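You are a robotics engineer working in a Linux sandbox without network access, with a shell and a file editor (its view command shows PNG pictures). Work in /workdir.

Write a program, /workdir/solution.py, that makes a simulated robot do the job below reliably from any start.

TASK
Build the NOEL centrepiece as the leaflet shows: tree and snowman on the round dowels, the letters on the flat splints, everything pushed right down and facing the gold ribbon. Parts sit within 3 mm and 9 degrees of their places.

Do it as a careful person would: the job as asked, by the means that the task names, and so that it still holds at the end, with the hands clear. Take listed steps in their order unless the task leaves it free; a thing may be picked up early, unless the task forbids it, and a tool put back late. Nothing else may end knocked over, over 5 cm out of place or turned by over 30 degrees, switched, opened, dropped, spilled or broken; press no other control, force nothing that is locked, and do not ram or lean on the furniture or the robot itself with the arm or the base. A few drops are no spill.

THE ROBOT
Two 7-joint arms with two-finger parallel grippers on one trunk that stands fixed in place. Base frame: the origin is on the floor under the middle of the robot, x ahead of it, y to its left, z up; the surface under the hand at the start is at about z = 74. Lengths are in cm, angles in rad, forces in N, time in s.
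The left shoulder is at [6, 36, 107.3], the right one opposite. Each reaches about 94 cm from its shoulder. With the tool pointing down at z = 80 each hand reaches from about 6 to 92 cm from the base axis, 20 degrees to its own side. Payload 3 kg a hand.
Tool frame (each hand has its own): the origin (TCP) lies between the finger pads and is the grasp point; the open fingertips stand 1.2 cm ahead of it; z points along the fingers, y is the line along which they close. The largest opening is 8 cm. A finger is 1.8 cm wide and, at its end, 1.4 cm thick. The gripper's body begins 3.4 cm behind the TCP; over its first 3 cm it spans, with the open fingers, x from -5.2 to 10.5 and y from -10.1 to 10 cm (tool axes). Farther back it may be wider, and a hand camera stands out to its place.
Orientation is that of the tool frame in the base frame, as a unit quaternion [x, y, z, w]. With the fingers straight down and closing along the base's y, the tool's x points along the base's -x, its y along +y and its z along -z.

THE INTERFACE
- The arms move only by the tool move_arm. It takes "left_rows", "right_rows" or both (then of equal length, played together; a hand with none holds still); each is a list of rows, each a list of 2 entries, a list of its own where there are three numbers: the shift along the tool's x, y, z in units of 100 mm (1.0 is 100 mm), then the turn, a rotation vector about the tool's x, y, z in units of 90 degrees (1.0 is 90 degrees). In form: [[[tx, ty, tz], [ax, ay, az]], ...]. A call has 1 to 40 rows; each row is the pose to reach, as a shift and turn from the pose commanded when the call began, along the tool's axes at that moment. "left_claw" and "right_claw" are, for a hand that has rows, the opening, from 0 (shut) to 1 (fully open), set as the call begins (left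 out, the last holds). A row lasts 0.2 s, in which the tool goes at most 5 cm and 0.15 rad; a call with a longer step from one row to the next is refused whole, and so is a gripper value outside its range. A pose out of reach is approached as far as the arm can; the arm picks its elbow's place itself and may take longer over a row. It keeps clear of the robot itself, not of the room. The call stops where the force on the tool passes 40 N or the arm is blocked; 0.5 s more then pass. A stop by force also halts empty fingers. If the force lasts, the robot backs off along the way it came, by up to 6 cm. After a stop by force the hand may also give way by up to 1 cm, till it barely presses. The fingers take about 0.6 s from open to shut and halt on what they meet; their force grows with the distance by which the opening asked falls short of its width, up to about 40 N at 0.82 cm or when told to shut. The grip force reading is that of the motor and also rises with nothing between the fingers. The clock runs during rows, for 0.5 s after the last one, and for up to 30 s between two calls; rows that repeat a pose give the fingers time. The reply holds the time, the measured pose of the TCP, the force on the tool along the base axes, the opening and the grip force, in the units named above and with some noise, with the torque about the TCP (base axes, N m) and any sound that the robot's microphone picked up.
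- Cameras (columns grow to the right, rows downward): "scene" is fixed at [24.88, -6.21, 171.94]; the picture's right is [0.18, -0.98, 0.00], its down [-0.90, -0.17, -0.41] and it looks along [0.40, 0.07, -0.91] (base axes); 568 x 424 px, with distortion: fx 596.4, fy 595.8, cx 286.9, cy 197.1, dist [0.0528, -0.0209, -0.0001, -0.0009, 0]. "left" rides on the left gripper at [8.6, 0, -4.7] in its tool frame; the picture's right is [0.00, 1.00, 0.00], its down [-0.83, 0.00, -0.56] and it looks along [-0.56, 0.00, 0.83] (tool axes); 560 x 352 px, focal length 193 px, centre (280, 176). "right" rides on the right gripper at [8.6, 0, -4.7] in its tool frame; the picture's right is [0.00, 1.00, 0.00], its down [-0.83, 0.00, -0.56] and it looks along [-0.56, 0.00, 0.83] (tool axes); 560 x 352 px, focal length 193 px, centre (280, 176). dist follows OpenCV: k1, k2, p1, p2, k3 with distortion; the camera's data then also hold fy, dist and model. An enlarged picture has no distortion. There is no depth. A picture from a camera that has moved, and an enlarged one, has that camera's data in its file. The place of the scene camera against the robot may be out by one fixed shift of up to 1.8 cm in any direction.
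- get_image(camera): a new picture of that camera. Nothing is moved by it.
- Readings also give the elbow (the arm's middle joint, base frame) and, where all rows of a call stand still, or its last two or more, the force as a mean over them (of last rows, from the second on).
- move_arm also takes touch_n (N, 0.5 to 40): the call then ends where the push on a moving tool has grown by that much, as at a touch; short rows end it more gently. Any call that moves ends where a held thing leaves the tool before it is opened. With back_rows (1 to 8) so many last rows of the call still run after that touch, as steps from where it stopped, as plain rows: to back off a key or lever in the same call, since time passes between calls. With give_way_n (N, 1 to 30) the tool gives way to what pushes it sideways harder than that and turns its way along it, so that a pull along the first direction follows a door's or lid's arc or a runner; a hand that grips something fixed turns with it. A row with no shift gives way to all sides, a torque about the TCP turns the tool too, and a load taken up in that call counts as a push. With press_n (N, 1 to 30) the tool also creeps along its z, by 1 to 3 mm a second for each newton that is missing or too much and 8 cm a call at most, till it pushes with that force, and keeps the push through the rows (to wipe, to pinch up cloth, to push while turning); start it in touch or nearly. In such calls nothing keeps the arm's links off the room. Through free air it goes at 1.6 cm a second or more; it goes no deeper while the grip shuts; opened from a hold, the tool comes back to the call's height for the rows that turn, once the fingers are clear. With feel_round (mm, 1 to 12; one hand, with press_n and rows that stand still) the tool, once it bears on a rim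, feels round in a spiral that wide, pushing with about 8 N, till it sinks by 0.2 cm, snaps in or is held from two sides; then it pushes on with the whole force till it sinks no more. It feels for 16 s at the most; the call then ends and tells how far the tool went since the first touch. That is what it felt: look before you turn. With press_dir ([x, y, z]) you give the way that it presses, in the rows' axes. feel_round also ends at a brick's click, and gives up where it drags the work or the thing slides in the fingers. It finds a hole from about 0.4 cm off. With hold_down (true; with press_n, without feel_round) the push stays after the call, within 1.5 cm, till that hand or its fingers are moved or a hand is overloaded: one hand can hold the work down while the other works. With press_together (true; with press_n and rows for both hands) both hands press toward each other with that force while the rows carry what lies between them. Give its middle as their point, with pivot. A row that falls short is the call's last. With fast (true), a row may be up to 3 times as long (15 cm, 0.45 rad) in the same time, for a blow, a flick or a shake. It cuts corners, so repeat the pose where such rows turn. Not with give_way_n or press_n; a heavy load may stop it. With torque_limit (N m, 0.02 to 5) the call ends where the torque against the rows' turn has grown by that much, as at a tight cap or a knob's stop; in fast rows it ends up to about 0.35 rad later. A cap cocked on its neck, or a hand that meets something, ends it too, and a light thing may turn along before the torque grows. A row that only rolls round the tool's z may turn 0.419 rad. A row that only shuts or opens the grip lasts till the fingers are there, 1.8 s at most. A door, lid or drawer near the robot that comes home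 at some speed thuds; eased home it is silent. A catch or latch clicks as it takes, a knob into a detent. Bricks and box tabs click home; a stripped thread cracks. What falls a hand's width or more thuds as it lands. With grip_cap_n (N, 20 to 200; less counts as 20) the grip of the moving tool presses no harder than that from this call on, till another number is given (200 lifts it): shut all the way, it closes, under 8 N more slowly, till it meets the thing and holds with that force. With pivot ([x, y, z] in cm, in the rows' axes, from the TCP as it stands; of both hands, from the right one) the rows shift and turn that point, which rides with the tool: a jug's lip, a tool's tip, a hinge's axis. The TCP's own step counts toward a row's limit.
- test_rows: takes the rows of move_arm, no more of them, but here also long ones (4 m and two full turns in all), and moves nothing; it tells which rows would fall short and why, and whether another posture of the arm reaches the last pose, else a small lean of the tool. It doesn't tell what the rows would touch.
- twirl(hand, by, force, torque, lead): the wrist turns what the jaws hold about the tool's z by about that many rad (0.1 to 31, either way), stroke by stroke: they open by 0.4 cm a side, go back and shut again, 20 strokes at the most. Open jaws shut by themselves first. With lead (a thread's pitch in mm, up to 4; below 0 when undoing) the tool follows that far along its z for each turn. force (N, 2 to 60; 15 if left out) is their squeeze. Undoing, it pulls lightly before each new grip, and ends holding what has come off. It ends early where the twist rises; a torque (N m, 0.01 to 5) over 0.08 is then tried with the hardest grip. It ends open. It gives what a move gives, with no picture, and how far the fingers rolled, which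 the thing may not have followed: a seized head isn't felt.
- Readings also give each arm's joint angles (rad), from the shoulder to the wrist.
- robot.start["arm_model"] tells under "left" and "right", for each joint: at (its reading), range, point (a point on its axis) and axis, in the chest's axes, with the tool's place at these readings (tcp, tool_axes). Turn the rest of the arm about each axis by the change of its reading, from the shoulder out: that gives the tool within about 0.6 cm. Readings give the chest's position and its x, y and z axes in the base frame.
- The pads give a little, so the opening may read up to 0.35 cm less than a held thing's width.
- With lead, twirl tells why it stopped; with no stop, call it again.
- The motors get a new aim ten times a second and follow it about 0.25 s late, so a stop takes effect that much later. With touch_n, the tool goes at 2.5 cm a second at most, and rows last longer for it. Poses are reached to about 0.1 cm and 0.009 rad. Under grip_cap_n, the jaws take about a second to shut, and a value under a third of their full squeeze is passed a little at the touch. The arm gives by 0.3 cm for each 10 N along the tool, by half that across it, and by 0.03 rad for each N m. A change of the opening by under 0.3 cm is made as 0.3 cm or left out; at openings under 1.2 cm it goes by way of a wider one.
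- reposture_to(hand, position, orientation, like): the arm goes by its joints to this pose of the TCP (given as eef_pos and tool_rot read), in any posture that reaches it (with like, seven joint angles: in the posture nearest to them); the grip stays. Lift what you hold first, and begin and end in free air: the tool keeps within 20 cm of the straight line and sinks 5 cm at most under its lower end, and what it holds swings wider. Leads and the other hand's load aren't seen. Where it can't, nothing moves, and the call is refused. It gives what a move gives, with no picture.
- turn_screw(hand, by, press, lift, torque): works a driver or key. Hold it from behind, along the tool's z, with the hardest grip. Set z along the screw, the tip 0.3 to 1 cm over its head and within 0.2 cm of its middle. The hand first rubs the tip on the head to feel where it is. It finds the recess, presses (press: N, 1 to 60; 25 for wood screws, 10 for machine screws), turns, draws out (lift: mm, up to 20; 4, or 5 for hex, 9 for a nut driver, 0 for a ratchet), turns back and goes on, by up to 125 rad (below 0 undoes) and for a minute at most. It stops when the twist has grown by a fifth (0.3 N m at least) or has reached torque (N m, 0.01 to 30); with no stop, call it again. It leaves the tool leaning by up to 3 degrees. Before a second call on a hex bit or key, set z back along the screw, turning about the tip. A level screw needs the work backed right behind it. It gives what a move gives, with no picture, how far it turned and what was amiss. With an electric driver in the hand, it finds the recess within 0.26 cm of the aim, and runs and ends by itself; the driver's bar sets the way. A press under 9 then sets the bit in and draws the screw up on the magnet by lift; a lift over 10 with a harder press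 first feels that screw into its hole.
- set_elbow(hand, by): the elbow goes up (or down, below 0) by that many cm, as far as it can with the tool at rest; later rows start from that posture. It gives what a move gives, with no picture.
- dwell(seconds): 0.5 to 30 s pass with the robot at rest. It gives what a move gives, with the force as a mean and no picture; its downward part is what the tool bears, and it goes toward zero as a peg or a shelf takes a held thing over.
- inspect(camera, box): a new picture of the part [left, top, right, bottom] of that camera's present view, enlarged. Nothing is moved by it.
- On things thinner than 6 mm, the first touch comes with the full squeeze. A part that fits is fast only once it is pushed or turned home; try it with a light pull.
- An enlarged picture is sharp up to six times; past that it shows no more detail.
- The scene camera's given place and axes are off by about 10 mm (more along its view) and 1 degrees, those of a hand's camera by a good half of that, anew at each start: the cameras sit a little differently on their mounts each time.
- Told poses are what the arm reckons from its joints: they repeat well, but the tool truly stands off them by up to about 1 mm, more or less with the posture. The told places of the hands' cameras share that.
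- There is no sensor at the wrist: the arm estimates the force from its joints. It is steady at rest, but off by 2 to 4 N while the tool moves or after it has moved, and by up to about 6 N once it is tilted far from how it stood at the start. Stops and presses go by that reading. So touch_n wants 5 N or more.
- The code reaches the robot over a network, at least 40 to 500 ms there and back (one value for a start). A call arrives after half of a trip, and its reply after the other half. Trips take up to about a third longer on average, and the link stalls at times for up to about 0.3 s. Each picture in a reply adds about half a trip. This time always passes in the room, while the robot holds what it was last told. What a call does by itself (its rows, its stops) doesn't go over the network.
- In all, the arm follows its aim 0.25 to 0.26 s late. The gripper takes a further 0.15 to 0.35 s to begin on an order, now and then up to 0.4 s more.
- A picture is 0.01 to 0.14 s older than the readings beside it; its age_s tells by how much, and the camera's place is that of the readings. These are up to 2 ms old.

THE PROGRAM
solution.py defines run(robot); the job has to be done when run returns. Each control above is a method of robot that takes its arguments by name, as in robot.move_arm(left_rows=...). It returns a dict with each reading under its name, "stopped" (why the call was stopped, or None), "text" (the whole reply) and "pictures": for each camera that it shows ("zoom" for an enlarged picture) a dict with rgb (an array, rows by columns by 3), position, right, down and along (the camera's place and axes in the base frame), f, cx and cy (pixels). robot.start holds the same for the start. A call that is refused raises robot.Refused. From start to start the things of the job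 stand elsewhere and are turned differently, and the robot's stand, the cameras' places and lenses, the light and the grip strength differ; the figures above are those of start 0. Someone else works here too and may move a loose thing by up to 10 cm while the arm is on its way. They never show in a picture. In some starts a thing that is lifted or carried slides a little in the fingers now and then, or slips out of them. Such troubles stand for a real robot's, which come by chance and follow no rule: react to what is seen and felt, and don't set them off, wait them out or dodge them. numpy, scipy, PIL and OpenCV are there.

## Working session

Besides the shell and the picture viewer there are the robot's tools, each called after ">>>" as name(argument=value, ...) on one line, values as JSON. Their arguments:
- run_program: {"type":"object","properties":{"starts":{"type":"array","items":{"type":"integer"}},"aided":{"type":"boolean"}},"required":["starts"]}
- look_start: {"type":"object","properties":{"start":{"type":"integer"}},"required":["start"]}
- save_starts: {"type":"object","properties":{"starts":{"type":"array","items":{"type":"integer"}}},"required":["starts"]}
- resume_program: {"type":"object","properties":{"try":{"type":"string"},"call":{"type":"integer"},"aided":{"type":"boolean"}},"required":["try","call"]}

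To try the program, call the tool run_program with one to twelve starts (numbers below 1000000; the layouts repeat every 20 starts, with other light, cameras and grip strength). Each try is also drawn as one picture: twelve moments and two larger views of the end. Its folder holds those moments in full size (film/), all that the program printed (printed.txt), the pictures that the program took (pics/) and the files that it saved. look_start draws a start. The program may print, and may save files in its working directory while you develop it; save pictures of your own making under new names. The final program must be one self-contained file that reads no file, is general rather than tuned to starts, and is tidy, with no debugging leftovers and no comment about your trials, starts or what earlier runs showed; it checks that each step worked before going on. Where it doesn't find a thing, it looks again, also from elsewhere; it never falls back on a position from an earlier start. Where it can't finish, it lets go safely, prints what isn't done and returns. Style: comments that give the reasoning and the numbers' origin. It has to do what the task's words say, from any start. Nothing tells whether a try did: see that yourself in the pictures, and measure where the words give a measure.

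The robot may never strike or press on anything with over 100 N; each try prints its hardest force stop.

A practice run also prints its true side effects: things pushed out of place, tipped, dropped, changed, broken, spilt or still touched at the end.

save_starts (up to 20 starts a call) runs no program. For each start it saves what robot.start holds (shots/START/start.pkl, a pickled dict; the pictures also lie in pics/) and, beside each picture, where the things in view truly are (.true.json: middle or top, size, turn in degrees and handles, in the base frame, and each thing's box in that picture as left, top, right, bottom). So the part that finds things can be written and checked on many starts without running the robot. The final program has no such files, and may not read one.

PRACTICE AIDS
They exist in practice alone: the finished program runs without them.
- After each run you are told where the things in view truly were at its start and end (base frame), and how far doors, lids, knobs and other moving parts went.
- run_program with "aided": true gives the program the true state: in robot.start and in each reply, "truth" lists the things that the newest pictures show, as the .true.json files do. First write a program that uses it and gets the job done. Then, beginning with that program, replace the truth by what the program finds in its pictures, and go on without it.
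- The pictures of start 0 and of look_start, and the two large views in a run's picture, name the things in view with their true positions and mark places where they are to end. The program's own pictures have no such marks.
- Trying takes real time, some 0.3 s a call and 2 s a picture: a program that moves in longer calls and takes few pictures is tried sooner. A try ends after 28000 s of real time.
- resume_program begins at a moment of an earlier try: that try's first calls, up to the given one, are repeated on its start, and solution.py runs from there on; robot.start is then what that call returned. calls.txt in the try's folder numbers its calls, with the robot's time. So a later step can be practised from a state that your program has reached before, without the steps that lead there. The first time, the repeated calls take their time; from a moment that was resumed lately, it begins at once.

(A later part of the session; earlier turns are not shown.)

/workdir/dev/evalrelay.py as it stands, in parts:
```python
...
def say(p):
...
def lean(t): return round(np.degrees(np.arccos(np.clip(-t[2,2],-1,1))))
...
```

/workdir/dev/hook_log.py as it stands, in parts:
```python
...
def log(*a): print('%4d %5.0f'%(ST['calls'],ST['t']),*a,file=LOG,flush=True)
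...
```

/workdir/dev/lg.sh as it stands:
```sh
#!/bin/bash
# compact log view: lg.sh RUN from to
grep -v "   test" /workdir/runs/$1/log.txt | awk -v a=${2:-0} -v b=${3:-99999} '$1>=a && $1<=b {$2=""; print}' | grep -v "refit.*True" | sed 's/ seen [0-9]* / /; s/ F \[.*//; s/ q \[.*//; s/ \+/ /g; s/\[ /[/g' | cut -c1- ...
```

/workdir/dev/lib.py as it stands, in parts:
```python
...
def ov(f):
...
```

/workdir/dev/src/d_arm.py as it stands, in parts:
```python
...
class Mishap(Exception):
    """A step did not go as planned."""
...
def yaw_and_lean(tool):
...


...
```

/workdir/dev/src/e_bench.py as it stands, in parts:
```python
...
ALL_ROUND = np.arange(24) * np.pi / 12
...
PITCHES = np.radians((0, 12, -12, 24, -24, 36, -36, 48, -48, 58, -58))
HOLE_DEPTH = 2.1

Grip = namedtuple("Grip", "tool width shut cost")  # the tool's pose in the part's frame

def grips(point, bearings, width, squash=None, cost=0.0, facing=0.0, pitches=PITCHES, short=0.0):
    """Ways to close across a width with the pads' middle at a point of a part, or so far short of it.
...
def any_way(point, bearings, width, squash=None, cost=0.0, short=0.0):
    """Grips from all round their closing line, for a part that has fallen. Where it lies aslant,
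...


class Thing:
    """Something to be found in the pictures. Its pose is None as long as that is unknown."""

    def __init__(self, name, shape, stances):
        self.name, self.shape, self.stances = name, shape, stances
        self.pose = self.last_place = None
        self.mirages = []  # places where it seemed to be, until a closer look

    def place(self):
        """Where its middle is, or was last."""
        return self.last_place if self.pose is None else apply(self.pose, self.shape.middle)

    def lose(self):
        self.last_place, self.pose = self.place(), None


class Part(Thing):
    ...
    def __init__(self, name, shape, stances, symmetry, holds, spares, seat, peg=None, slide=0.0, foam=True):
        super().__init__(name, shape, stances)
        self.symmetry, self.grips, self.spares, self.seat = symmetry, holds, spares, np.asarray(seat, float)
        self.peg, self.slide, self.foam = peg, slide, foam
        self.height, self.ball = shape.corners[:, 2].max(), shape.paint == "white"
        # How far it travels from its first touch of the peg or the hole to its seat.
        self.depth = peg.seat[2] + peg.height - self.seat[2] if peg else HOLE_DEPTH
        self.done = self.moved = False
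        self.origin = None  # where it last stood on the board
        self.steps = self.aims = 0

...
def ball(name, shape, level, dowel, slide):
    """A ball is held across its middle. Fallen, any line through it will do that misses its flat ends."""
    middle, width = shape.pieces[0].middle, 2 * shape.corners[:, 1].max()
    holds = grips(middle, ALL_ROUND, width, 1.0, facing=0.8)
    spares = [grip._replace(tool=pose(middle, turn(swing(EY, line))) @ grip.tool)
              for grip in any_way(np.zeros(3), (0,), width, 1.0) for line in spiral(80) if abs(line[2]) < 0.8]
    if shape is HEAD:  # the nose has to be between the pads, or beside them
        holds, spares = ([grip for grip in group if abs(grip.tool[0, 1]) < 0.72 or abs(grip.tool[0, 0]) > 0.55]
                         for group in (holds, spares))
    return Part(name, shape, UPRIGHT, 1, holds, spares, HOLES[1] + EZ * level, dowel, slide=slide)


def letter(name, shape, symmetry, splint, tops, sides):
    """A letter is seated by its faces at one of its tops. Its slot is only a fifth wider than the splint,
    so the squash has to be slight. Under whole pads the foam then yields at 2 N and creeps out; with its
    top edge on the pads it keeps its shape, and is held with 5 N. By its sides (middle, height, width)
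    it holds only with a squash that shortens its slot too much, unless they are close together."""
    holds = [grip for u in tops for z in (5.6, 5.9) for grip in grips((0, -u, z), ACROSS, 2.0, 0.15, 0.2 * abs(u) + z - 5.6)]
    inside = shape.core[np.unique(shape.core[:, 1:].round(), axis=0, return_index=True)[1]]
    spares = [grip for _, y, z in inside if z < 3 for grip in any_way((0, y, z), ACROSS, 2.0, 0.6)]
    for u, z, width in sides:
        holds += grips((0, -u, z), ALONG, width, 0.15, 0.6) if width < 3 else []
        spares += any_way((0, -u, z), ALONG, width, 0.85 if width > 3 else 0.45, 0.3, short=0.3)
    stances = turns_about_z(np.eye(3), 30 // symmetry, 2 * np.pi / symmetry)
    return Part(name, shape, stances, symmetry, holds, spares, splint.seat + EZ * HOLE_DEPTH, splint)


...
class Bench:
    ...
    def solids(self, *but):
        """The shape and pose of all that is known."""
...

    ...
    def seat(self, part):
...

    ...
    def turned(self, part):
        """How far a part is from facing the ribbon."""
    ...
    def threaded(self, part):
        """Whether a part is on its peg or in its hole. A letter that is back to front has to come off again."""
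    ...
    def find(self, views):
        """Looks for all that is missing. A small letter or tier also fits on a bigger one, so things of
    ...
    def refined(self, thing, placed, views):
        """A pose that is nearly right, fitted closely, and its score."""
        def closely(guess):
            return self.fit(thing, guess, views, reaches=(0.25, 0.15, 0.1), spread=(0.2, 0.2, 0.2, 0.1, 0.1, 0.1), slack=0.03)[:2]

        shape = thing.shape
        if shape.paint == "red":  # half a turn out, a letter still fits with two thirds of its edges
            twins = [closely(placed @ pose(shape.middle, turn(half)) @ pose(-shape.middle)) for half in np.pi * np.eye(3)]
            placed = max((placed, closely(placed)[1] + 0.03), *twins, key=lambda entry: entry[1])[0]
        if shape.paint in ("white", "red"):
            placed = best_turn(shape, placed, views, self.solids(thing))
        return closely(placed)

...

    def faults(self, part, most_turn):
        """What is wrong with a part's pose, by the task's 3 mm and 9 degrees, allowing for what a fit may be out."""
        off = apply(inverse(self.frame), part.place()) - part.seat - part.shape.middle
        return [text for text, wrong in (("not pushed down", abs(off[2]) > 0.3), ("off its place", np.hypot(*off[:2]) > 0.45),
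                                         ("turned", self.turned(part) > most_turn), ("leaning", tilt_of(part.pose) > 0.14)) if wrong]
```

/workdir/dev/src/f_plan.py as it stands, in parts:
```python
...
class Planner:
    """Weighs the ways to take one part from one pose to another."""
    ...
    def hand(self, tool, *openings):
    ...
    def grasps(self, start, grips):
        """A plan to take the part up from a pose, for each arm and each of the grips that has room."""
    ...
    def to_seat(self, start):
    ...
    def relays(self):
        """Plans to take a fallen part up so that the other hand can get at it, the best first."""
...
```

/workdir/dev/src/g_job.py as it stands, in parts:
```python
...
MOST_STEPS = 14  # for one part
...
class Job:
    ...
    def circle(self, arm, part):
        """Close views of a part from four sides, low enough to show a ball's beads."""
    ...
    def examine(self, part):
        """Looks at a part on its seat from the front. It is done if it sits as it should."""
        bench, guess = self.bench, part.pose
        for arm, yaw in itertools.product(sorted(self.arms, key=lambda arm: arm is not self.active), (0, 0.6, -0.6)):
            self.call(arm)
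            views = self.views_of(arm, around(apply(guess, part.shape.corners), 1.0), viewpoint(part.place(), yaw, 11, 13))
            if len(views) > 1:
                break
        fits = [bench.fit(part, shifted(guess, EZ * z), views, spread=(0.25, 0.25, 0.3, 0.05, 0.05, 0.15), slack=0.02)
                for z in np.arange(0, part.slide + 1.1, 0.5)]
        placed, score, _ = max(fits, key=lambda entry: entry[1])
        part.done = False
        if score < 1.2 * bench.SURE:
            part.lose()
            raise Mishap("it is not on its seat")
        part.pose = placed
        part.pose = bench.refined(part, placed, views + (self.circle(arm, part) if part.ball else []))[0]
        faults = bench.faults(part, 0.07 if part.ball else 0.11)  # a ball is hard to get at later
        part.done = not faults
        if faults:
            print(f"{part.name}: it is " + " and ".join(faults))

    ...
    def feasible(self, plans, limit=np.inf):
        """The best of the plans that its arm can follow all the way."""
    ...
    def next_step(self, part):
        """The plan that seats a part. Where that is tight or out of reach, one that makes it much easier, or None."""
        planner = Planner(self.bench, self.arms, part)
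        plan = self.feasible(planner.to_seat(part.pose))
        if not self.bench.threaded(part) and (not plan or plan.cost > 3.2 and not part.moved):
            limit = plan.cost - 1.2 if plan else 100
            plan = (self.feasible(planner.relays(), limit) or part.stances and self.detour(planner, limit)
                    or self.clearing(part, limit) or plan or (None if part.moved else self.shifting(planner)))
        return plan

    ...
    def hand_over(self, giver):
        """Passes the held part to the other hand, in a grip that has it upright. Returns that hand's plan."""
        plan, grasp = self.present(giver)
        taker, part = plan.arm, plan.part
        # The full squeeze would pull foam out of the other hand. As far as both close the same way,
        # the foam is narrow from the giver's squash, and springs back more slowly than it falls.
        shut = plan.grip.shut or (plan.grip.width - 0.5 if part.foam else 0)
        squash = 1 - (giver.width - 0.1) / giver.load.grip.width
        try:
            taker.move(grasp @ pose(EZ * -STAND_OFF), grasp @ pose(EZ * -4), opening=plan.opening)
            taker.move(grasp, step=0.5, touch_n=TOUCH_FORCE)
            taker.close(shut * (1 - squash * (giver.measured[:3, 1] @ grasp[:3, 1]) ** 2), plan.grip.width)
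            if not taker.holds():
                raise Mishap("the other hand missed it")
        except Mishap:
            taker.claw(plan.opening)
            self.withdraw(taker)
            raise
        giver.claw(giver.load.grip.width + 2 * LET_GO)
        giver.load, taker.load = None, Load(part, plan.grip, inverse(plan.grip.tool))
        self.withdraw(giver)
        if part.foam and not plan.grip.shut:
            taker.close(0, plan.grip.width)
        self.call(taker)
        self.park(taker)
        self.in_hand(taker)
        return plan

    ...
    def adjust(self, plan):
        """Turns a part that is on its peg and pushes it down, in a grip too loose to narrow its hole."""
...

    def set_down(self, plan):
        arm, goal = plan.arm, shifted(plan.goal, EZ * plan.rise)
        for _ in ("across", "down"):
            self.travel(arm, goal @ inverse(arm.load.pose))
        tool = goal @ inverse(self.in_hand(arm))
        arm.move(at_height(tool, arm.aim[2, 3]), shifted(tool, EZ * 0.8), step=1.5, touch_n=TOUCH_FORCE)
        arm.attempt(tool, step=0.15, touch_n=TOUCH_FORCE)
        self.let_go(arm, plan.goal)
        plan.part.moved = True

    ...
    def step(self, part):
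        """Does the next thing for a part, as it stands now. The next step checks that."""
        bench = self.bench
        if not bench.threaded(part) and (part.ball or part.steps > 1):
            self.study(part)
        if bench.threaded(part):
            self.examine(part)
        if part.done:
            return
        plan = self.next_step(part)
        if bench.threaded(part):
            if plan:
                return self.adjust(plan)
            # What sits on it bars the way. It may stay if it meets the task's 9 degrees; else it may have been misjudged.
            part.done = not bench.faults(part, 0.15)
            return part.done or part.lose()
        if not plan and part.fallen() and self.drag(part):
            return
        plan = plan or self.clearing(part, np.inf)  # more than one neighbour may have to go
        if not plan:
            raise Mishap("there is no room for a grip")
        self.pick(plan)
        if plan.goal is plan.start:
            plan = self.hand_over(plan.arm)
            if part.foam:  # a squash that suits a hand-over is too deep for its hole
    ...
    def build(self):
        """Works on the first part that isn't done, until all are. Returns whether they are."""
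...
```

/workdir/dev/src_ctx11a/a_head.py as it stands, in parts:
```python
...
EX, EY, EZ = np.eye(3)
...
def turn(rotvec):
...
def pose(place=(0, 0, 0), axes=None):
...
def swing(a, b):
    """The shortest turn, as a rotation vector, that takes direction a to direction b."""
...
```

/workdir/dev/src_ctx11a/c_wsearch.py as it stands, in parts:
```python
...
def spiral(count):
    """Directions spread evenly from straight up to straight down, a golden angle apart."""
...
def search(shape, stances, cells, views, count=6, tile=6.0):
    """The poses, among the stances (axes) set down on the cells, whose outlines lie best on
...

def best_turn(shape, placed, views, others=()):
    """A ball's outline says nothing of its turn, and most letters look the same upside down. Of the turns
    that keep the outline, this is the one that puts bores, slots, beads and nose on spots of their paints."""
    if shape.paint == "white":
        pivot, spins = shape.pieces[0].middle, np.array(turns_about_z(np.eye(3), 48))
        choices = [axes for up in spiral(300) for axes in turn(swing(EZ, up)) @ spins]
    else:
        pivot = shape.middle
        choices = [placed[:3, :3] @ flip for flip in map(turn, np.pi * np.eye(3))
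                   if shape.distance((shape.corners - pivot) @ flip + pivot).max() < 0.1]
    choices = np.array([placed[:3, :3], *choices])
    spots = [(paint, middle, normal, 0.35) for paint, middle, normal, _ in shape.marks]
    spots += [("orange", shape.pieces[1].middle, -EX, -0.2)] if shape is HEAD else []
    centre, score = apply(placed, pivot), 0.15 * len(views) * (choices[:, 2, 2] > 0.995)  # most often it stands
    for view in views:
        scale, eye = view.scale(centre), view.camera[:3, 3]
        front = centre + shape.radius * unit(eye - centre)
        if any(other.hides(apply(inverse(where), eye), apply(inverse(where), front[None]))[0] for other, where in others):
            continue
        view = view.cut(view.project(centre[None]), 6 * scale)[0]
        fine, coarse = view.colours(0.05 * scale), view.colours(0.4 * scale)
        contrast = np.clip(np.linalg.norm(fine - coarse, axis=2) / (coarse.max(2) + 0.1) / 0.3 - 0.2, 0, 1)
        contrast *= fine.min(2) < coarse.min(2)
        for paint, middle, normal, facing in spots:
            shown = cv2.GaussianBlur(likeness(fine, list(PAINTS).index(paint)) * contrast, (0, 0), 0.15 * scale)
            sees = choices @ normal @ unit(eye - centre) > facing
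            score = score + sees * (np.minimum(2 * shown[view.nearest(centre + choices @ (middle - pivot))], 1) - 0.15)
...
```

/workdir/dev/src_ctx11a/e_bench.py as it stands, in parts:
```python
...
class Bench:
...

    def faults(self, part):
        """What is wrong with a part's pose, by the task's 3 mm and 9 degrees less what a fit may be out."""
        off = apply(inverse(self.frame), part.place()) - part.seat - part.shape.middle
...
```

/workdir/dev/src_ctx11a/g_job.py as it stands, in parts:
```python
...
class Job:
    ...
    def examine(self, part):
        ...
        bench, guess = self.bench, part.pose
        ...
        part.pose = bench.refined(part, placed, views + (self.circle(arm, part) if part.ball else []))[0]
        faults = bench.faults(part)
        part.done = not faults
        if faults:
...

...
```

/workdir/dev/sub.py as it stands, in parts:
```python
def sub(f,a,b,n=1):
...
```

View /tmp/m.png

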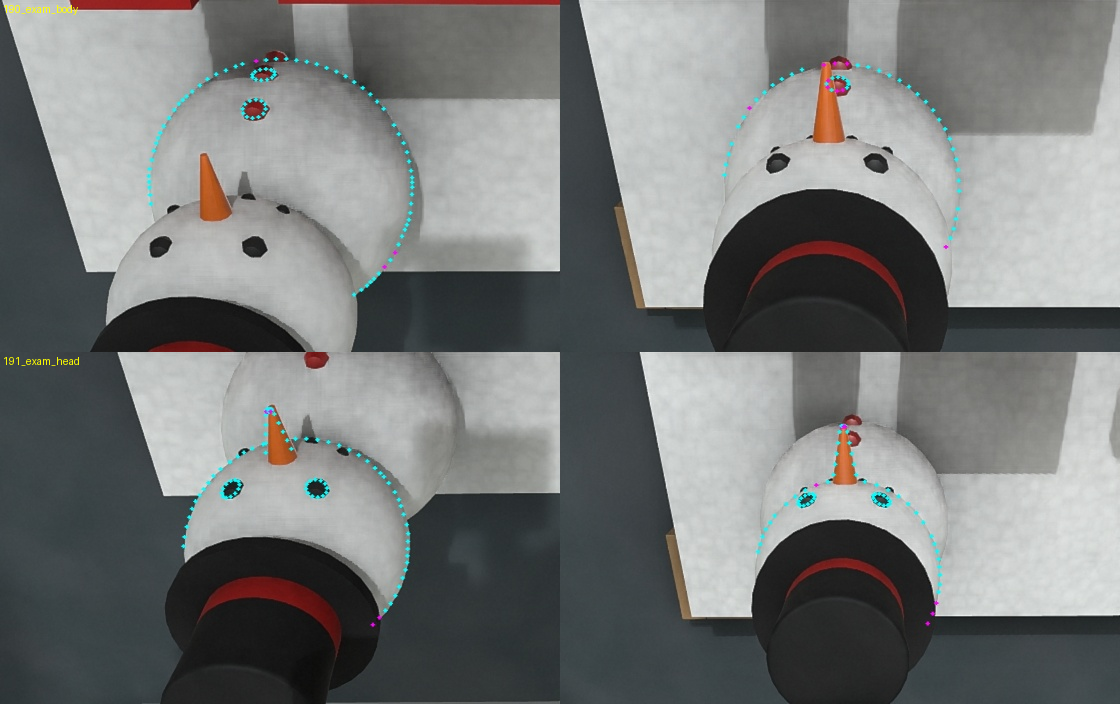

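```bash
cd /workdir/dev; python3 stat_exam.py 049 | head -8; ./lg.sh 049_start58 | awk '/BUILD 7 /{f=1} /BUILD 10 /{f=0} f' | grep -v "hand w" | cut -c1-170; ./lg.sh 049_start57 | awk '/BUILD 16 /{f=1} f' | cut -c1-200 | head -120
```

```text
049_start57  s-0.1 b-4.2 ADJb b-14.2 ADJb b-1.6 h-11.9 ADJh h-0.0 DRAG DRAG DRAG DRAG DRAG DRAG DRAG DRAG DRAG DRAG DRAG
049_start58  s-179.9 b8.6 ADJb b-0.0 h15.0 ADJh h0.0 s-179.1 b7.5 h0.1
049_start59  DRAG s-179.9 b11.3 ADJb b0.7 h-12.4 ADJh h-0.1 s-179.7 b-0.1 h-0.0
049_start60  s0.6 b15.4 ADJb b-3.5 h0.0 s0.9 b-3.4 h-1.9
049_start61  s-178.9 b0.2 h13.1 ADJh h0.2 s178.5 b0.2 h0.1
049_start62  s-0.5 b0.8 h-0.5 s-0.9 b-0.2 h-6.3
049_start63  s-179.9 b-0.5 h15.0 ADJh h-0.1 s179.5 b-0.4 h-0.2
049_start64  s0.6 b17.9 ADJb b-0.0 h1.2 s-1.2 b-0.5 h-25.0 DRAG DRAG DRAG DRAG DRAG DRAG DRAG DRAG DRAG
464 == BUILD 7 the body
467 untwist left [-0.12 -0.63 -0.28 2.26 -0.17 1.5 -0.34]
479 study the body (array([57.6, -18. , 77.1]), 'up', array([0., -0., 1.]), 'yaw -75') [65] sc 0.86 d [-0.01 -0.04 0.07] r [0.2 -0.2 0.3] n1
482 untwist right [-0.18 -0.62 -0.24 2.26 -0.14 1.49 -0.37]
483 PICK the body right cost 1.42 w 5.0 open 6.4 at [-0. -0. 2.2] from [57.6 -18. 77.1] yaw -60 to [48.4 -12.2 77.6] yaw 15 lean [3. -12.] rise 3.06
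491 STOP row 4 (right hand): the held thing left the tool [] [57.59, -18.05, 77.47] [-1.6, -1.2, 3.1]
496 close 4.00 True 4.02 1.8
509 sight [0.03 0.07 0.04] [70] sc 0.95 d [-0.12 0.11 0.09] r [-0.1 -0.2 -0.4] n1
518 sink 0.55 True foot [0.07 0. 0.15]
522 let go w 4.72 0.1
547 examine the body (array([-0.03, 0.05, 0.07]), 'yaw 8.6 tilt 0.1') [74] sc 0.81 seen 154
548 ADJUST the body right cost 3.98 w 5.0 open 6.4 at [-0. -0. 2.2] from [48.4 -12.1 79.9] yaw 9 to [48.4 -12.2 77.6] yaw -0 lean [0. 48.] rise 0.00
560 close 4.65 True 4.67 1.0
561 let go w 4.64 0.4
586 examine the body (array([-0.03, 0.02, 0.07]), 'yaw -0.0 tilt 0.2') [76] sc 0.83 seen 154
586 == BUILD 8 the head
598 study the head (array([61.8, -30.7, 76.6]), 'up', array([0., -0., 1.]), 'yaw -83') [77] sc 0.86 d [-0.01 -0.02 0.1 ] r [-0.3 -0.2 -0.3] n1
599 PICK the head right cost 2.29 w 3.9 open 5.3 at [-0. -0. 1.8] from [61.8 -30.7 76.6] yaw 67 to [48.4 -12.2 82.1] yaw 150 lean [6. 10.] rise 0.00
612 close 2.90 True 2.94 3.1
625 sight [-0.07 0.04 0.04] [82] sc 0.95 d [-0.08 -0.02 -0. ] r [-0. -0.2 0.1] n1
634 sink 0.55 True foot [0.16 -0.03 0.16]
638 let go w 3.62 1.7
645 untwist right [-0.12 -0.64 -0.29 2.27 -0.17 1.49 -0.34]
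666 examine the head (array([-0.05, 0.04, 0.07]), 'yaw 15.0 tilt 0.6') [86] sc 0.88 seen 68
667 ADJUST the head right cost 0.73 w 3.9 open 5.3 at [-0. -0. 1.8] from [47.9 -12.1 83.9] yaw 15 to [48.4 -12.2 82.1] yaw -0 lean [0. -0.] rise 0.00
679 close 3.55 True 3.59 2.3
680 let go w 3.62 2.9
705 examine the head (array([-0.09, 0.1 , 0.06]), 'yaw 0.0 tilt 0.4') [88] sc 0.89 seen 68
705 == BUILD 9 the hat
706 PICK the hat right cost 0.97 w 2.2 open 3.6 at [0. 0. 1.4] from [62.1 -36.8 75.8] yaw 29 to [48.4 -12.2 85.6] yaw 75 lean [0. -0.] rise 0.00
716 close 0.00 True 1.35 18.2
729 sight [-0.11 0.14 0.04] [93] sc 0.92 d [-0.04 0.11 0. ] r [0.2 0. -0.1] n1
738 sink 0.55 True foot [-0.03 0.12 0.14]
741 sink 0.8000000000000007 True foot [-0.03 0.08 0.05]
741 let go w 2.16 21.3
754 examine the hat (array([0.01, -0.03, 0.02]), 'yaw 43.7 tilt 0.5') [98] sc 0.92 seen 67
1179 == BUILD 16 the O
1180 PICK the O right cost 0.93 w 2.0 open 3.4 at [0. -0.8 5.6] from [38.1 -21.6 77.8] yaw 167 to [42.2 2.6 77.6] yaw 90 lean [12. 0.] rise 0.00
1188 STOP row 4 (right hand): the held thing left the tool [] [38.91, -21.91, 80.69] [-1.2, 0.4, 0.7]
1197 close 1.85 True 1.98 6.8
1198 hand w 1.98 N 6.8 rel [-0. 0.01 0. ] [-0.1 -1. -0. ] [165] sc 1.00 n 1 z 80.74
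1201 hand w 1.98 N 6.6 rel [-0. 0.01 0.01] [-0. -1.3 0.1] [166] sc 1.00 n 1 z 83.76
1203 STOP row 11 (right hand): the held thing left the tool [] [38.39, -7.2, 90.98] [-1.1, -1.4, -0.8]
1211 sight [0.1 -0.02 0. ] [167] sc 0.89 d [0.11 -0.12 0.09] r [-0.1 -0.6 0.3] n1
1216 hand w 1.82 N 0.0 n 0 z 95.92
1216 MISHAP in_hand it is not in the hand
1216 MISHAP insert it is not in the hand
1216 MISHAP step it is not in the hand
1252 find: missing [] found [('the O', [33.1, -8.6, 75.5], 102)] cpu 12
1266 study the O (array([33.2, -8.7, 75.7]), 'up', array([0.9 , 0.38, 0.22]), 'yaw -163') [169] sc 0.96 d [0.11 -0.1 0.2 ] r [-0. -0.3 -0. ] n5
1267 PICK the O right cost 0.63 w 5.1 open 6.5 at [0.3 -0. 2.2] from [33.2 -8.7 75.7] yaw 22 to [30.4 -9.8 75.1] yaw 22 lean [-0. -14.] rise 0.00
1280 close 4.25 True 4.3 2.8
1281 hand w 4.3 N 2.8 rel [-0.05 0.01 -0.02] [0.2 -0.2 0.1] [172] sc 0.89 n 1 z 76.08
1284 hand w 4.29 N 1.4 rel [-0.04 0.01 -0.03] [0.2 -0.2 0.1] [173] sc 0.88 n 1 z 79.12
1287 untwist right [-0.4 -0.19 0.58 2.28 0.12 1.03 0.11]
1288 hand w 4.29 N 1.7 rel [-0.05 0.01 -0.02] [0.2 -0.2 0. ] [174] sc 0.86 n 48 z 106.04
1292 hand w 4.29 N 1.6 rel [-0.05 0.01 -0.02] [0.2 -0.3 0.1] [175] sc 0.91 n 1 z 104.82
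1293 PRESENT the O left cost 0.61 w 2.0 open 3.2 at [0. 0.8 5.6] from [33.2 -8.7 75.7] yaw -90 to [42.2 2.6 77.6] yaw -90 lean [12. 0.] rise 0.00 giver z [0. 0.66 -0.75] taker z [0
1296 STOP row 3 (left hand): the held thing left the tool [] [53.89, 3.15, 107.02] [1.7, -3.3, -1.2]
1300 STOP ['heard: thud'] [53.89, 3.16, 106.99] [0.6, -3.3, 0.1]
1305 close 1.85 True 1.86 0.1
1311 withdraw left [(3.25, 0.1, array([0.7, -3.3, 0. ])), (4.26, 0.0, array([-1.8, -0.2, 0.7]))]
1315 MISHAP hand_over the other hand missed it
1315 MISHAP step the other hand missed it
1351 find: missing [] found [('the O', [54.5, 7.0, 77.4], 104)] cpu 135
1354 untwist right [-0.12 -0.63 -0.28 2.26 -0.17 1.49 -0.34]
1366 study the O (array([54.4, 7.1, 77.2]), 'up', array([0.38, 0.89, -0.24]), 'yaw -84') [177] sc 0.94 d [-0.11 0.07 -0.18] r [0. 0.2 0.1] n5
1366 DRAG the O [54.36 7.12 77.23]
1372 dragged to [54.32 4.84 79.67]
1396 find: missing [] found [('the O', [53.8, 10.0, 77.1], 90)] cpu 119
1408 study the O (array([53.8, 10.1, 77.2]), 'up', array([-0., 1., 0.]), 'yaw -46') [180] sc 0.96 d [-0. 0.01 0.05] r [-0. 0.1 -0. ] n5
1408 DRAG the O [53.76 10.06 77.18]
1415 dragged to [53.78 7.55 79.63]
1418 untwist left [-0.12 -0.63 -0.29 2.26 -0.17 1.5 -0.34]
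1442 find: missing [] found [('the O', [54.1, 12.9, 77.0], 90)] cpu 109
1454 study the O (array([54.1, 12.9, 77.1]), 'up', array([-0., 1., 0.]), 'yaw 128') [183] sc 0.96 d [-0. -0. 0.06] r [-0.1 0. -0.1] n5
1454 DRAG the O [54.14 12.86 77.06]
1460 dragged to [54.13 15.61 79.41]
1484 find: missing [] found [('the O', [54.8, 10.8, 76.3], 89)] cpu 10
1496 study the O (array([54.8, 10.8, 76.3]), 'up', array([-0.08, 1. , 0.02]), 'yaw -72') [186] sc 0.95 d [-0.01 -0.01 0.03] r [0.1 0.3 0. ] n5
1496 DRAG the O [54.79 10.79 76.29]
1502 dragged to [53.12 14.75 79.85]
1528 find: missing [] found [('the O', [54.9, 10.0, 76.2], 89)] cpu 12
1540 study the O (array([54.9, 10. , 76.3]), 'up', array([-0.07, 1. , 0.02]), 'yaw -73') [189] sc 0.95 d [0.01 0.01 0.04] r [0.1 0.1 -0. ] n5
1540 DRAG the O [54.94 9.97 76.26]
1543 untwist left [-0.12 -0.64 -0.29 2.26 -0.17 1.5 -0.34]
1549 dragged to [54.98 8.21 80.15]
1575 find: missing [] found [('the O', [55.3, 13.0, 76.2], 90)] cpu 11
1587 study the O (array([55.3, 13. , 76.2]), 'up', array([0.01, 1. , -0. ]), 'yaw -79') [192] sc 0.94 d [0.01 -0.01 0.03] r [0.1 0.1 -0.1] n5
1587 DRAG the O [55.31 13. 76.21]
1592 STOP row 16 (left hand): the force on the tool changed by as much as was asked [] [52.55, 15.64, 76.93] [-1.7, -1.3, 0.6]
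1593 dragged to [52.56 15.65 79.86]
1618 find: missing [] found [('the O', [56.1, 11.9, 75.7], 90)] cpu 10
1630 study the O (array([56.1, 11.9, 75.7]), 'up', array([0.03, 1. , 0. ]), 'yaw -91') [195] sc 0.95 d [0. -0.01 0.05] r [0.1 0.2 0.1] n5
1630 DRAG the O [56.14 11.87 75.71]
1636 dragged to [56.52 13. 79.69]
1660 find: missing [] found [('the O', [56.9, 17.5, 75.7], 90)] cpu 11
1672 study the O (array([56.9, 17.5, 75.7]), 'up', array([-0., 1., 0.]), 'yaw -90') [198] sc 0.94 d [0. -0.02 0.03] r [-0. 0.2 0.1] n5
1675 untwist left [-0.12 -0.64 -0.28 2.26 -0.17 1.5 -0.33]
1676 PICK the O right cost 1.41 w 5.1 open 6.5 at [0.3 -0. 2.2] from [56.9 17.5 75.7] yaw 90 to [56.9 14.4 75.7] yaw 90 lean [0. 0.] rise 0.00
1685 STOP row 2 (right hand): the held thing left the tool [] [56.88, 16.65, 76.45] [-0.8, -1.1, 2.7]
1691 close 4.25 True 4.14 1.3
1692 hand w 4.14 N 1.3 rel [-0.01 0.01 0.02] [0. 0.3 0.4] [201] sc 0.94 n 1 z 76.51
1695 hand w 4.14 N 1.8 rel [0.01 0.01 0.01] [0. 0.3 0.3] [202] sc 0.89 n 1 z 79.45
1698 hand w 4.14 N 1.8 rel [-0.01 0.01 0.02] [0. 0.3 0.3] [203] sc 0.89 n 1 z 106.04
1702 hand w 4.14 N 1.6 rel [-0.01 0.01 0.03] [0. 0.3 0.3] [204] sc 0.94 n 1 z 104.97
1703 PRESENT the O left cost 0.61 w 2.0 open 3.2 at [0. 0.8 5.6] from [57. 17.4 75.9] yaw -90 to [42.2 2.6 77.6] yaw -90 lean [12. 0.] rise 0.00 giver z [-0. 0.66 -0.75] taker z [0
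1709 STOP row 3 (right hand): the held thing left the tool [] [53.86, 3.2, 107.03] [-1.1, -2.9, -1.2]
1715 close 1.85 True 1.92 4.2
1716 STOP row 1 (left hand): the held thing left the tool ['heard: thud'] [54.0, 0.1, 104.98] [-2.6, -1.9, 1.4]
1718 withdraw right [(1.78, 0.0, array([0.8, -2.2, -1.5])), (5.68, 0.0, array([-2.5, -1.8, 1.4]))]
1727 hand w 1.78 N 0.1 n 0 z 106.02
1727 MISHAP in_hand it is not in the hand
1727 MISHAP hand_over it is not in the hand
1727 MISHAP step it is not in the hand
1761 find: missing [] found [('the O', [55.1, -3.1, 75.6], 90)] cpu 31
1775 study the O (array([55.2, -3.2, 75.9]), 'up', array([0.2 , -0.98, -0. ]), 'yaw 102') [206] sc 0.94 d [0.15 -0.03 0.28] r [0. 0.2 0.2] n5
1775 DRAG the O [55.2 -3.16 75.88]
1781 dragged to [55.22 -4.91 80.18]
1805 find: missing [] found [('the O', [55.6, -0.3, 75.9], 90)] cpu 12
1817 study the O (array([55.6, -0.2, 75.9]), 'up', array([0.06, -1. , -0. ]), 'yaw 93') [209] sc 0.94 d [-0.02 0.02 -0. ] r [-0.1 0.2 0.1] n5
1817 DRAG the O [55.56 -0.24 75.88]
1824 dragged to [55.61 -1.76 79.81]
1848 find: missing [] found [('the O', [55.7, 2.8, 75.9], 90)] cpu 16
1851 untwist right [-0.12 -0.63 -0.28 2.26 -0.17 1.49 -0.34]
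1863 study the O (array([55.6, 2.8, 75.7]), 'up', array([-0.01, -1. , -0. ]), 'yaw 89') [212] sc 0.95 d [-0.1 0.05 -0.18] r [-0.1 0.1 -0. ] n5
1863 DRAG the O [55.64 2.83 75.7 ]
1866 untwist left [-0.12 -0.63 -0.28 2.26 -0.17 1.5 -0.34]
1872 dragged to [56.13 1.7 79.66]
1896 find: missing [] found [('the O', [56.5, -2.7, 75.7], 90)] cpu 14
1899 untwist left [-0.12 -0.64 -0.29 2.26 -0.17 1.49 -0.34]
1911 study the O (array([56.6, -2.8, 75.9]), 'up', array([-0., -1., -0.]), 'yaw 90') [215] sc 0.95 d [0.09 -0.05 0.21] r [0.1 0.2 -0.1] n5
1911 DRAG the O [56.6 -2.79 75.87]
1917 dragged to [56.25 -3.91 80.19]
1920 untwist right [-0.12 -0.64 -0.28 2.27 -0.17 1.49 -0.34]
1920 END cpu 673 real 2269 MB 303 {'move_arm': (682, 879), 'get_image': (25, 12), 'test_rows': (383, 139), 'inspect': (603, 255), 'reposture_to': (15, 14), 'dwell': (212, 155)}
```

```bash
cd /workdir/dev; cat > stat_ball.py <<'E'
import sys,re,glob,numpy as np
rows=[]
for run in sys.argv[1:]:
  for d in sorted(glob.glob('/workdir/runs/%s_*'%run)):
    try: L=[l for l in open(d+'/log.txt') if '   test' not in l]
    except: continue
    cur=None
    for l in L:
        t=l[11:].strip()
        m=re.match(r"(PICK|ADJUST) the (body|head) (\w+) cost.* yaw (\S+) lean (\[.*?\]) rise (\S+)",t)
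        if m: cur=[m[2],m[1][0],int(m[4]),re.sub(' +',' ',m[5]),m[6],d[-11:],[]]
        elif t.startswith('PICK') or t.startswith('=='): cur=None
        elif cur and t.startswith('hand w') and 'rel' in t:
            m=re.search(r'rel \[(.*?)\] \[(.*?)\]',t); cur[6].append(float(m[2].split()[2]))
        elif cur and t.startswith('study'): cur=None
        elif cur:
            m=re.match(r"examine the (body|head) .*'yaw (\S+) tilt",t)
            if m: rows.append(cur+[float(m[2])]); cur=None
for part in ('body','head'):
  for kind in 'PA':
    R=[r for r in rows if r[0]==part and r[1]==kind]
    print(part,kind)
    for y in sorted(set(r[2] for r in R)): print('   yaw',y,' '.join('%.0f(%s)'%(r[7],'%.0f'%r[6][-1] if r[6] else '') for r in R if r[2]==y))
E
python3 stat_ball.py 03[5-9] 04[0-9]
```

```text
body P
   yaw -45 2(1) 1(-1) 1(2) 10(2) -0(-0)
   yaw -30 -7(-3) -4(1)
   yaw -15 -16(1) 0(2) 2(3) -1(12) -38(14)
   yaw 0 -1(-0) 2(57) -0(-0) -92(-0) 1(-0) 0(-0) 4(-0) 18(0)
   yaw 15 1(-4) 1(-3) 2(-14) 0(-15) 18(-3) 0(-4) -4(-3) -0(-15) 16(-2) 9(-4) 11(-4) 15(-2) 0(-1)
   yaw 30 1(2) -1(14) -2(1) -0(0) -1(1)
   yaw 45 -0(-2) -1(-2)
   yaw 75 4(2) 5(1)
   yaw 90 1(1)
body A
   yaw -180 -0()
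   yaw -165 1()
   yaw -150 -14()
   yaw -120 14()
   yaw -45 -0() 0() 0()
   yaw -30 2()
   yaw -15 -2() -2()
   yaw 0 -0() -0()
   yaw 15 1() 15()
   yaw 165 -4()
head P
   yaw -165 15(0) 15(0)
   yaw -59 -1(1)
   yaw -45 0(0) 0(2) 1(2)
   yaw -30 1(-14) 3(-2) 14(-1)
   yaw -15 -9(5) -2(15) -12(6) -13(2) -12(13)
   yaw 0 -8(-8) 0(0) 0(1) 0(-0) -0(0) 0(-0) -1(0) 0(-0) 0(-0) -0(0)
   yaw 15 -1(-15) 8(-11) 0(-4) 13(-1)
   yaw 30 -13(2) -1(14) -0(1) -14(2) 0(14) -12(3) -12(4)
   yaw 45 -1(-1)
   yaw 135 -0(-1)
   yaw 150 15(-0) 15(-0)
   yaw 180 0(0) 0(-0)
head A
   yaw 0 1() 0() 0() 0() -0() 0() 1() 0() 0() 0() -0() -0() 0() -0() 0() -0()
```

```bash
cd /workdir/dev; cat > e.py <<'E'
from sub import sub
sub('src/e_bench.py','''    holds = grips(middle, ALL_ROUND, width, 1.0, facing=0.8)
    spares = [grip._replace(tool=pose(middle, turn(swing(EY, line))) @ grip.tool)
              for grip in any_way(np.zeros(3), (0,), width, 1.0) for line in spiral(80) if abs(line[2]) < 0.8]
''','''    # The squeeze turns it to the nearest eighth of a turn from its front. With another part on it,
    # only the fingertips get at it, from far aside: that will do to turn it.
    holds = [grip for k, bearing in enumerate(ALL_ROUND) for grip in grips(middle, [bearing], width, 1.0, 2 * (k % 3 > 0), 0.8)]
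    holds += grips(middle, ALL_ROUND[::3], width, 1.0, 5, pitches=PITCHES[-2:], short=0.8)
    spares = [grip for line in spiral(80) if abs(line[2]) < 0.8 for grip in along_line(middle, line, width, 1.0)]
''')
sub('src/e_bench.py','''class Thing:
''','''def along_line(point, line, *details):
    """The same for a closing line that need not be level in the part's frame."""
    return [grip._replace(tool=pose(point, turn(swing(EY, line))) @ grip.tool) for grip in any_way(np.zeros(3), (0,), *details)]


class Thing:
''')
sub('src/e_bench.py','''    for u, z, width in sides:
''','''    spares += [grip for u in tops for line in (EZ, -EZ) for grip in along_line((0, -u, 3.1), line, 6.2, 0.85, 0.6, 0.3)]
    for u, z, width in sides:
''')
sub('src/c_wsearch.py','def best_turn(shape, placed, views, others=()):','def best_turn(shape, placed, views, others, upright):')
sub('src/c_wsearch.py','for up in spiral(300) for axes','for up in ([EZ] if upright else spiral(300)) for axes')
sub('src/e_bench.py','''        if shape.paint in ("white", "red"):
            placed = best_turn(shape, placed, views, self.solids(thing))
''','''        if shape.paint in ("white", "red"):  # a ball over its hole is on its dowel
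            placed = best_turn(shape, placed, views, self.solids(thing), np.hypot(*(placed - self.seat(thing))[:2, 3]) < 0.7)
''')
sub('src/g_job.py','''        part.done = False
        if score < 1.2 * bench.SURE:
            part.lose()
            raise Mishap("it is not on its seat")
        part.pose = placed
        part.pose = bench.refined(part, placed, views + (self.circle(arm, part) if part.ball else []))[0]
''','''        part.done, found = False, score > 1.2 * bench.SURE
        if found:
            part.pose = placed
            part.pose = bench.refined(part, placed, views + (self.circle(arm, part) if part.ball else []))[0]
        if not found or not bench.threaded(part):
            part.lose()
            raise Mishap("it is not on its seat")
''')
sub('src/g_job.py','''        # The full squeeze would pull foam out of the other hand. As far as both close the same way,
        # the foam is narrow from the giver's squash, and springs back more slowly than it falls.
        shut = plan.grip.shut or (plan.grip.width - 0.5 if part.foam else 0)
''','''        # The full squeeze would pull foam out of the other hand, and a slight one would lose it. As far as both
        # close the same way, it is narrow from the giver's squash, and springs back more slowly than it falls.
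        shut = min(plan.grip.shut or np.inf, plan.grip.width - 0.5) if part.foam else 0
''')
E
python3 e.py; sed -n 1,86p src/a_head.py | grep -n "def swing" -A8; cat > t.py <<'E'
from evalrelay import *
d=ov('../runs/049_start64/ov/191_exam_head.pkl'); b=d['bench']; T=d['T']
T['the head'].pose=b.seat(T['the head'])
for n in ('the body','the head'):
    part=T[n]; part.pose=b.seat(part)@pose(axes=turn(EZ*.2))
    for p in Planner(b,arms,part).to_seat(part.pose)[:4]: print(n,say(p),lean(p.goal@p.grip.tool),np.degrees(yaw_and_lean(p.goal@p.grip.tool)[0]).round(),p.rise)
import glob
for f in sorted(glob.glob('../runs/049_start57/ov/*find.pkl')):
    d=ov(f); b=d['bench']; part=d['T'][d['missing'][0]]
    if part.pose is None: continue
    t0=time.process_time(); P=Planner(b,arms,part)
    G=P.grasps(part.pose,part.grips+part.spares)
    print(part.place().round(1),len(G),[say(g) for g in G[:1]],'relay',[say(p) for p in itertools.islice(P.relays(),1)],'%.0fs'%(time.process_time()-t0))
E
python3 t.py
```

```text
65:def swing(a, b):
66-    """The shortest turn, as a rotation vector, that takes direction a to direction b."""
67-    axis = np.cross(a, b)
68-    if np.linalg.norm(axis) < 1e-9:
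69-        axis = np.cross(a, EX if abs(a[0]) < 0.9 else EY) * 1e-9
70-    return unit(axis) * np.arctan2(np.linalg.norm(axis), np.dot(a, b))
71-
72-
73-def tilt_of(p):
the body r c 12.3 w 5.0 at [ 0.5 -0.5  2.7] 58 -45.0 0
the body r c 12.6 w 5.0 at [ 0.7 -0.   2.7] 58 0.0 1.0092993923087834
[33.1 -8.6 75.5] 35 ['r c 0.6 w 5.1 at [0.3 0.  4. ]'] relay [] 5s
[54.5  7.  77.4] 38 ['l c 1.5 w 6.2 at [ 0.3 -0.9  3.1]'] relay [] 5s
[53.8 10.  77.1] 18 ['l c 1.7 w 6.2 at [0.3 0.7 3.1]'] relay [] 3s
[54.1 12.9 77. ] 50 ['l c 1.1 w 6.2 at [-0.3 -0.6  3.1]'] relay [] 6s
[54.8 10.8 76.3] 26 ['l c 1.2 w 6.2 at [0.3 0.8 3.1]'] relay [] 4s
[54.9 10.  76.2] 22 ['l c 1.2 w 6.2 at [0.3 0.8 3.1]'] relay [] 3s
[55.3 13.  76.2] 66 ['l c 1.0 w 6.2 at [ 0.3 -0.1  3.1]'] relay [] 8s
[56.1 11.9 75.7] 41 ['l c 1.1 w 6.2 at [ 0.3 -0.   3.1]'] relay [] 6s
[56.9 17.5 75.7] 72 ['l c 0.7 w 5.1 at [0.3 0.  4. ]'] relay ['r c 1.4 w 5.1 at [ 0.3 -0.   2.2]'] 1s
[55.1 -3.1 75.6] 10 ['r c 2.1 w 6.2 at [ 0.7 -1.   3.1]'] relay [] 2s
[55.6 -0.3 75.9] 58 ['r c 1.1 w 6.2 at [0.3 0.  3.1]'] relay [] 8s
[55.7  2.8 75.9] 42 ['l c 1.1 w 6.2 at [ 0.3 -0.   3.1]'] relay [] 6s
[56.5 -2.7 75.7] 30 ['r c 1.1 w 6.2 at [ 0.3 -0.   3.1]'] relay [] 4s
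```

```bash
cd /workdir/dev; cat > e.py <<'E'
from sub import sub
sub('src/e_bench.py','''HOLE_DEPTH = 2.1
''','''HOLE_DEPTH = 2.1
MOST_TURN = 0.15  # the task's 9 degrees, less what a fit may be out
''')
sub('src/e_bench.py','''        self.done = self.moved = False
''','''        self.done = self.moved = False
        self.most_turn = 0.07 if self.ball else 0.11  # later work may turn it, and bar the way to a ball
''')
sub('src/e_bench.py','''    def faults(self, part, most_turn):
        """What is wrong with a part's pose, by the task's 3 mm and 9 degrees, allowing for what a fit may be out."""''','''    def faults(self, part):
        """What is wrong with a part's pose. A fit may be out by 2 mm, and nothing on its peg is as far off as 3."""''')
sub('src/e_bench.py','self.turned(part) > most_turn)','self.turned(part) > part.most_turn)')
sub('src/g_job.py','''        faults = bench.faults(part, 0.07 if part.ball else 0.11)  # a ball is hard to get at later
''','''        faults = bench.faults(part)
''')
sub('src/g_job.py','''        plan = self.next_step(part)
        if bench.threaded(part):
            if plan:
                return self.adjust(plan)
            # What sits on it bars the way. It may stay if it meets the task's 9 degrees; else it may have been misjudged.
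            part.done = not bench.faults(part, 0.15)
            return part.done or part.lose()
''','''        if bench.threaded(part):
            return self.put_right(part)
        plan = self.next_step(part)
''')
sub('src/g_job.py','''        if not self.bench.threaded(part) and (not plan or plan.cost > 3.2 and not part.moved):
''','''        if not plan or plan.cost > 3.2 and not part.moved:
''')
sub('src/g_job.py','''    def set_down(self, plan):
''','''    def put_right(self, part):
        """Adjusts a part, without lifting off what may sit on it. If there is no way,
        it stays where it is good enough; else it may have been misjudged."""
        height = (part.pose - self.bench.seat(part))[2, 3]
        plan = self.feasible(plan for plan in Planner(self.bench, self.arms, part).to_seat(part.pose) if plan.rise < height + 0.4)
        if not plan or part.steps > MOST_STEPS / 2:
            part.most_turn = MOST_TURN
        if not self.bench.faults(part):
            part.done = True
        elif plan:
            self.adjust(plan)
        else:
            part.lose()

    def set_down(self, plan):
''')
sub('src/g_job.py','''                    part.done = False
                    built = self.build()
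''','''                    part.done, part.most_turn, part.steps = False, MOST_TURN, 0
                    built = self.build()
''')
E
python3 e.py; ./lg.sh 049_start59 | awk '/BUILD 4 /{f=1} /BUILD 5 /{f=0} f' | cut -c1-170 | head -70;  ./lg.sh 049_start62 | awk '/BUILD 7 /{f=1} /BUILD 8 /{f=0} f' | cut -c1-170 | head -20
```

```text
317 == BUILD 4 the small tier
320 PICK the small tier right cost 1.57 w 3.6 open 5.0 at [0. 0. 1.4] from [27.8 28.3 75.3] yaw 180 to [43.4 7.1 81.7] yaw 75 lean [12. -3.] rise 0.00
328 STOP row 4 (right hand): the held thing left the tool [] [27.46, 28.29, 76.23] [-0.3, 1.2, 0.5]
334 close 2.95 True 3.04 2.4
335 hand w 3.04 N 2.4 rel [0.15 -0.04 0.04] [0. 7.7 0.1] [41] sc 0.76 n 1 z 76.28
338 hand w 3.04 N 1.9 rel [0.28 -0.04 -0.02] [0. 9.6 0.5] [42] sc 0.82 n 1 z 79.28
347 sight [0.06 0.19 0.06] [43] sc 0.97 d [-0.09 0.08 0.09] r [-0.3 0.3 0.5] n1
350 hand w 3.04 N 2.2 rel [0.27 -0.03 -0.01] [0.1 9.5 0.5] [44] sc 0.82 n 1 z 92.26
352 hand w 3.04 N 1.9 rel [0.27 -0.04 -0.02] [0. 9.6 0.6] [45] sc 0.82 n 1 z 89.52
356 hand w 3.04 N 2.9 rel [0.68 0. -0.41] [-0.2 -13.1 0.6] [46] sc 0.79 n 36 z 87.80
356 sink 0.55 True foot [0.05 0.07 0.34]
360 let go w 3.32 0.0
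373 examine the small tier [47] sc 0.14 seen 55
373 MISHAP examine it is not on its seat
373 MISHAP step it is not on its seat
403 find: missing [] found [('the small tier', [41.0, 4.1, 78.7], 132)] cpu 3
417 study the small tier (array([41. , 4.1, 78.8]), 'up', array([0.74, -0.08, -0.67]), 'yaw -6') [49] sc 0.88 d [0.01 -0. 0.06] r [0.1 0.4 -0.2] n1
417 DRAG the small tier [41.05 4.09 78.77]
420 untwist left [-0.12 -0.64 -0.29 2.26 -0.17 1.49 -0.34]
426 dragged to [40.94 3.79 82.84]
429 untwist right [-0.12 -0.64 -0.28 2.26 -0.17 1.5 -0.34]
453 find: missing [] found [('the small tier', [39.1, 6.0, 78.7], 132)] cpu 3
467 study the small tier (array([39.1, 6. , 78.8]), 'up', array([0.72, -0.2 , -0.67]), 'yaw -15') [52] sc 0.85 d [-0. 0.02 0.08] r [-0.2 0.2 -0.1] n1
468 PICK the small tier left cost 0.54 w 3.6 open 5.0 at [0. 0. 0.1] from [39.1 6. 78.8] yaw 165 to [38.5 6.2 79.4] yaw 165 lean [-1. -3.] rise 0.00
481 close 2.95 True 3.04 2.3
482 hand w 3.04 N 2.3 rel [0.08 0.02 0.03] [-0. 0.7 0.1] [55] sc 0.86 n 1 z 79.70
485 hand w 3.04 N 2.2 rel [0.05 0.02 0.06] [-0. 1.2 -0. ] [56] sc 0.85 n 1 z 83.66
488 untwist left [-0.4 -0.19 0.59 2.28 0.12 1.02 0.11]
489 hand w 3.04 N 1.8 rel [0.05 0.02 0.05] [0. 1. -0.1] [57] sc 0.88 n 1 z 106.02
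493 hand w 3.04 N 2.6 rel [0.06 0.02 0.05] [0. 0.9 -0.2] [58] sc 0.86 n 1 z 105.01
494 PRESENT the small tier right cost 0.97 w 3.6 open 4.8 at [0. 0. 1.2] from [39.1 6. 78.8] yaw -150 to [43.4 7.1 81.7] yaw -150 lean [18. -31.] rise 0.00 giver z [0. -0
502 close 2.92 True 3.04 2.7
505 withdraw left [(4.16, 0.1, array([-1. , -1.9, 0.1])), (3.04, 3.1, array([-2.7, 1.1, -1.2]))]
512 hand w 3.04 N 2.3 rel [-0.13 0.02 -0.1 ] [0.1 0.2 -1. ] [59] sc 0.93 n 1 z 105.99
512 PUT AWAY
518 hand w 3.04 N 2.5 rel [-0.13 0.01 -0.1 ] [0.1 0.2 -1. ] [60] sc 0.95 n 1 z 78.86
520 let go w 3.04 3.1
562 find: missing [] found [('the small tier', [54.5, 1.5, 75.9], 0)] cpu 3
562 study the small tier (array([54.5, 1.5, 75.9]), 'up', array([0., 0., 1.]), 'yaw 2')
563 PICK the small tier left cost 0.85 w 3.6 open 5.0 at [0. 0. 1.2] from [54.5 1.5 75.9] yaw 2 to [43.4 7.1 81.7] yaw -90 lean [0. -0.] rise 0.34
576 close 2.95 True 3.04 1.9
577 hand w 3.04 N 1.9 rel [-0.01 0.02 0.03] [-0.4 0.3 -0.1] [64] sc 0.95 n 1 z 76.42
580 hand w 3.04 N 2.1 rel [-0.01 0.02 0.03] [-0.3 0.4 -0. ] [65] sc 0.88 n 1 z 79.43
589 sight [0.25 0.35 0. ] [66] sc 0.97 d [0.13 0.05 -0.05] r [-1.2 0.6 0. ] n1
592 hand w 3.04 N 2.4 rel [-0.01 0.02 0.03] [-0.3 0.4 0.1] [67] sc 0.89 n 1 z 92.05
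594 hand w 3.04 N 2.2 rel [-0.01 0.02 0.03] [-0.3 0.4 -0.1] [68] sc 0.89 n 1 z 89.18
598 hand w 3.04 N 1.6 rel [-0.02 0.03 0.01] [0.1 0.1 -0. ] [69] sc 0.87 n 3 z 87.55
598 sink 0.55 True foot [-0.03 -0.06 0.13]
602 let go w 2.96 17.4
615 examine the small tier (array([0.12, 0.16, 0.03]), 'yaw -89.8 tilt 0.2') [70] sc 0.78 seen 49
460 == BUILD 7 the body
474 study the body (array([57.5, -28. , 77.2]), 'up', array([0., -0., 1.]), 'yaw -77') [65] sc 0.85 d [-0.03 -0.03 0.18] r [0.4 -0.6 -1.1] n1
475 PICK the body right cost 1.17 w 5.0 open 6.4 at [-0. -0. 2.2] from [57.5 -28. 77.2] yaw -77 to [48.4 -17.2 77.7] yaw -0 lean [-0. -12.] rise 3.00
482 refit the body False [67] sc 0.09 d [-0.01 0.27 -0.12] r [1.4 0.4 0.2] n1
482 MISHAP pick it has moved
482 MISHAP pick it has moved
482 MISHAP step it has moved
489 untwist right [-0.12 -0.63 -0.28 2.26 -0.17 1.5 -0.34]
513 find: missing [] found [('the body', [56.2, -21.1, 77.2], 0)] cpu 2
525 study the body (array([56.2, -21. , 77.2]), 'up', array([0., -0., 1.]), 'yaw -77') [69] sc 0.86 d [-0.01 0.01 0.01] r [0.6 -0.7 -1. ] n1
526 PICK the body right cost 1.44 w 5.0 open 6.4 at [-0. -0. 2.2] from [56.2 -21. 77.2] yaw 13 to [48.4 -17.2 77.7] yaw 90 lean [0. -0.] rise 3.08
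539 close 4.00 True 4.03 1.7
540 hand w 4.03 N 1.7 rel [-0.03 0.06 0.14] [-0. 0.6 0.2] [72] sc 0.46 n 78 z 77.64
543 hand w 4.03 N 1.7 rel [-0.03 0.06 0.14] [0. 0.7 0.7] [73] sc 0.76 n 1 z 80.59
552 sight [-0.01 0.11 0.02] [74] sc 0.98 d [-0.16 0.07 0.13] r [-0.5 -0.5 -0.3] n1
555 hand w 4.03 N 1.7 rel [-0.04 0.06 0.15] [-0. 0.5 1.1] [75] sc 0.88 n 1 z 93.14
557 hand w 4.03 N 1.4 rel [-0.06 0.06 0.16] [0.1 0.6 0.6] [76] sc 0.83 n 1 z 90.42
561 hand w 4.09 N 3.1 rel [-0.06 0.06 0.1 ] [0.1 -0.2 0.9] [77] sc 0.89 n 3 z 88.75
561 sink 0.55 True foot [0.02 0.02 0.16]
565 let go w 4.7 0.0
```

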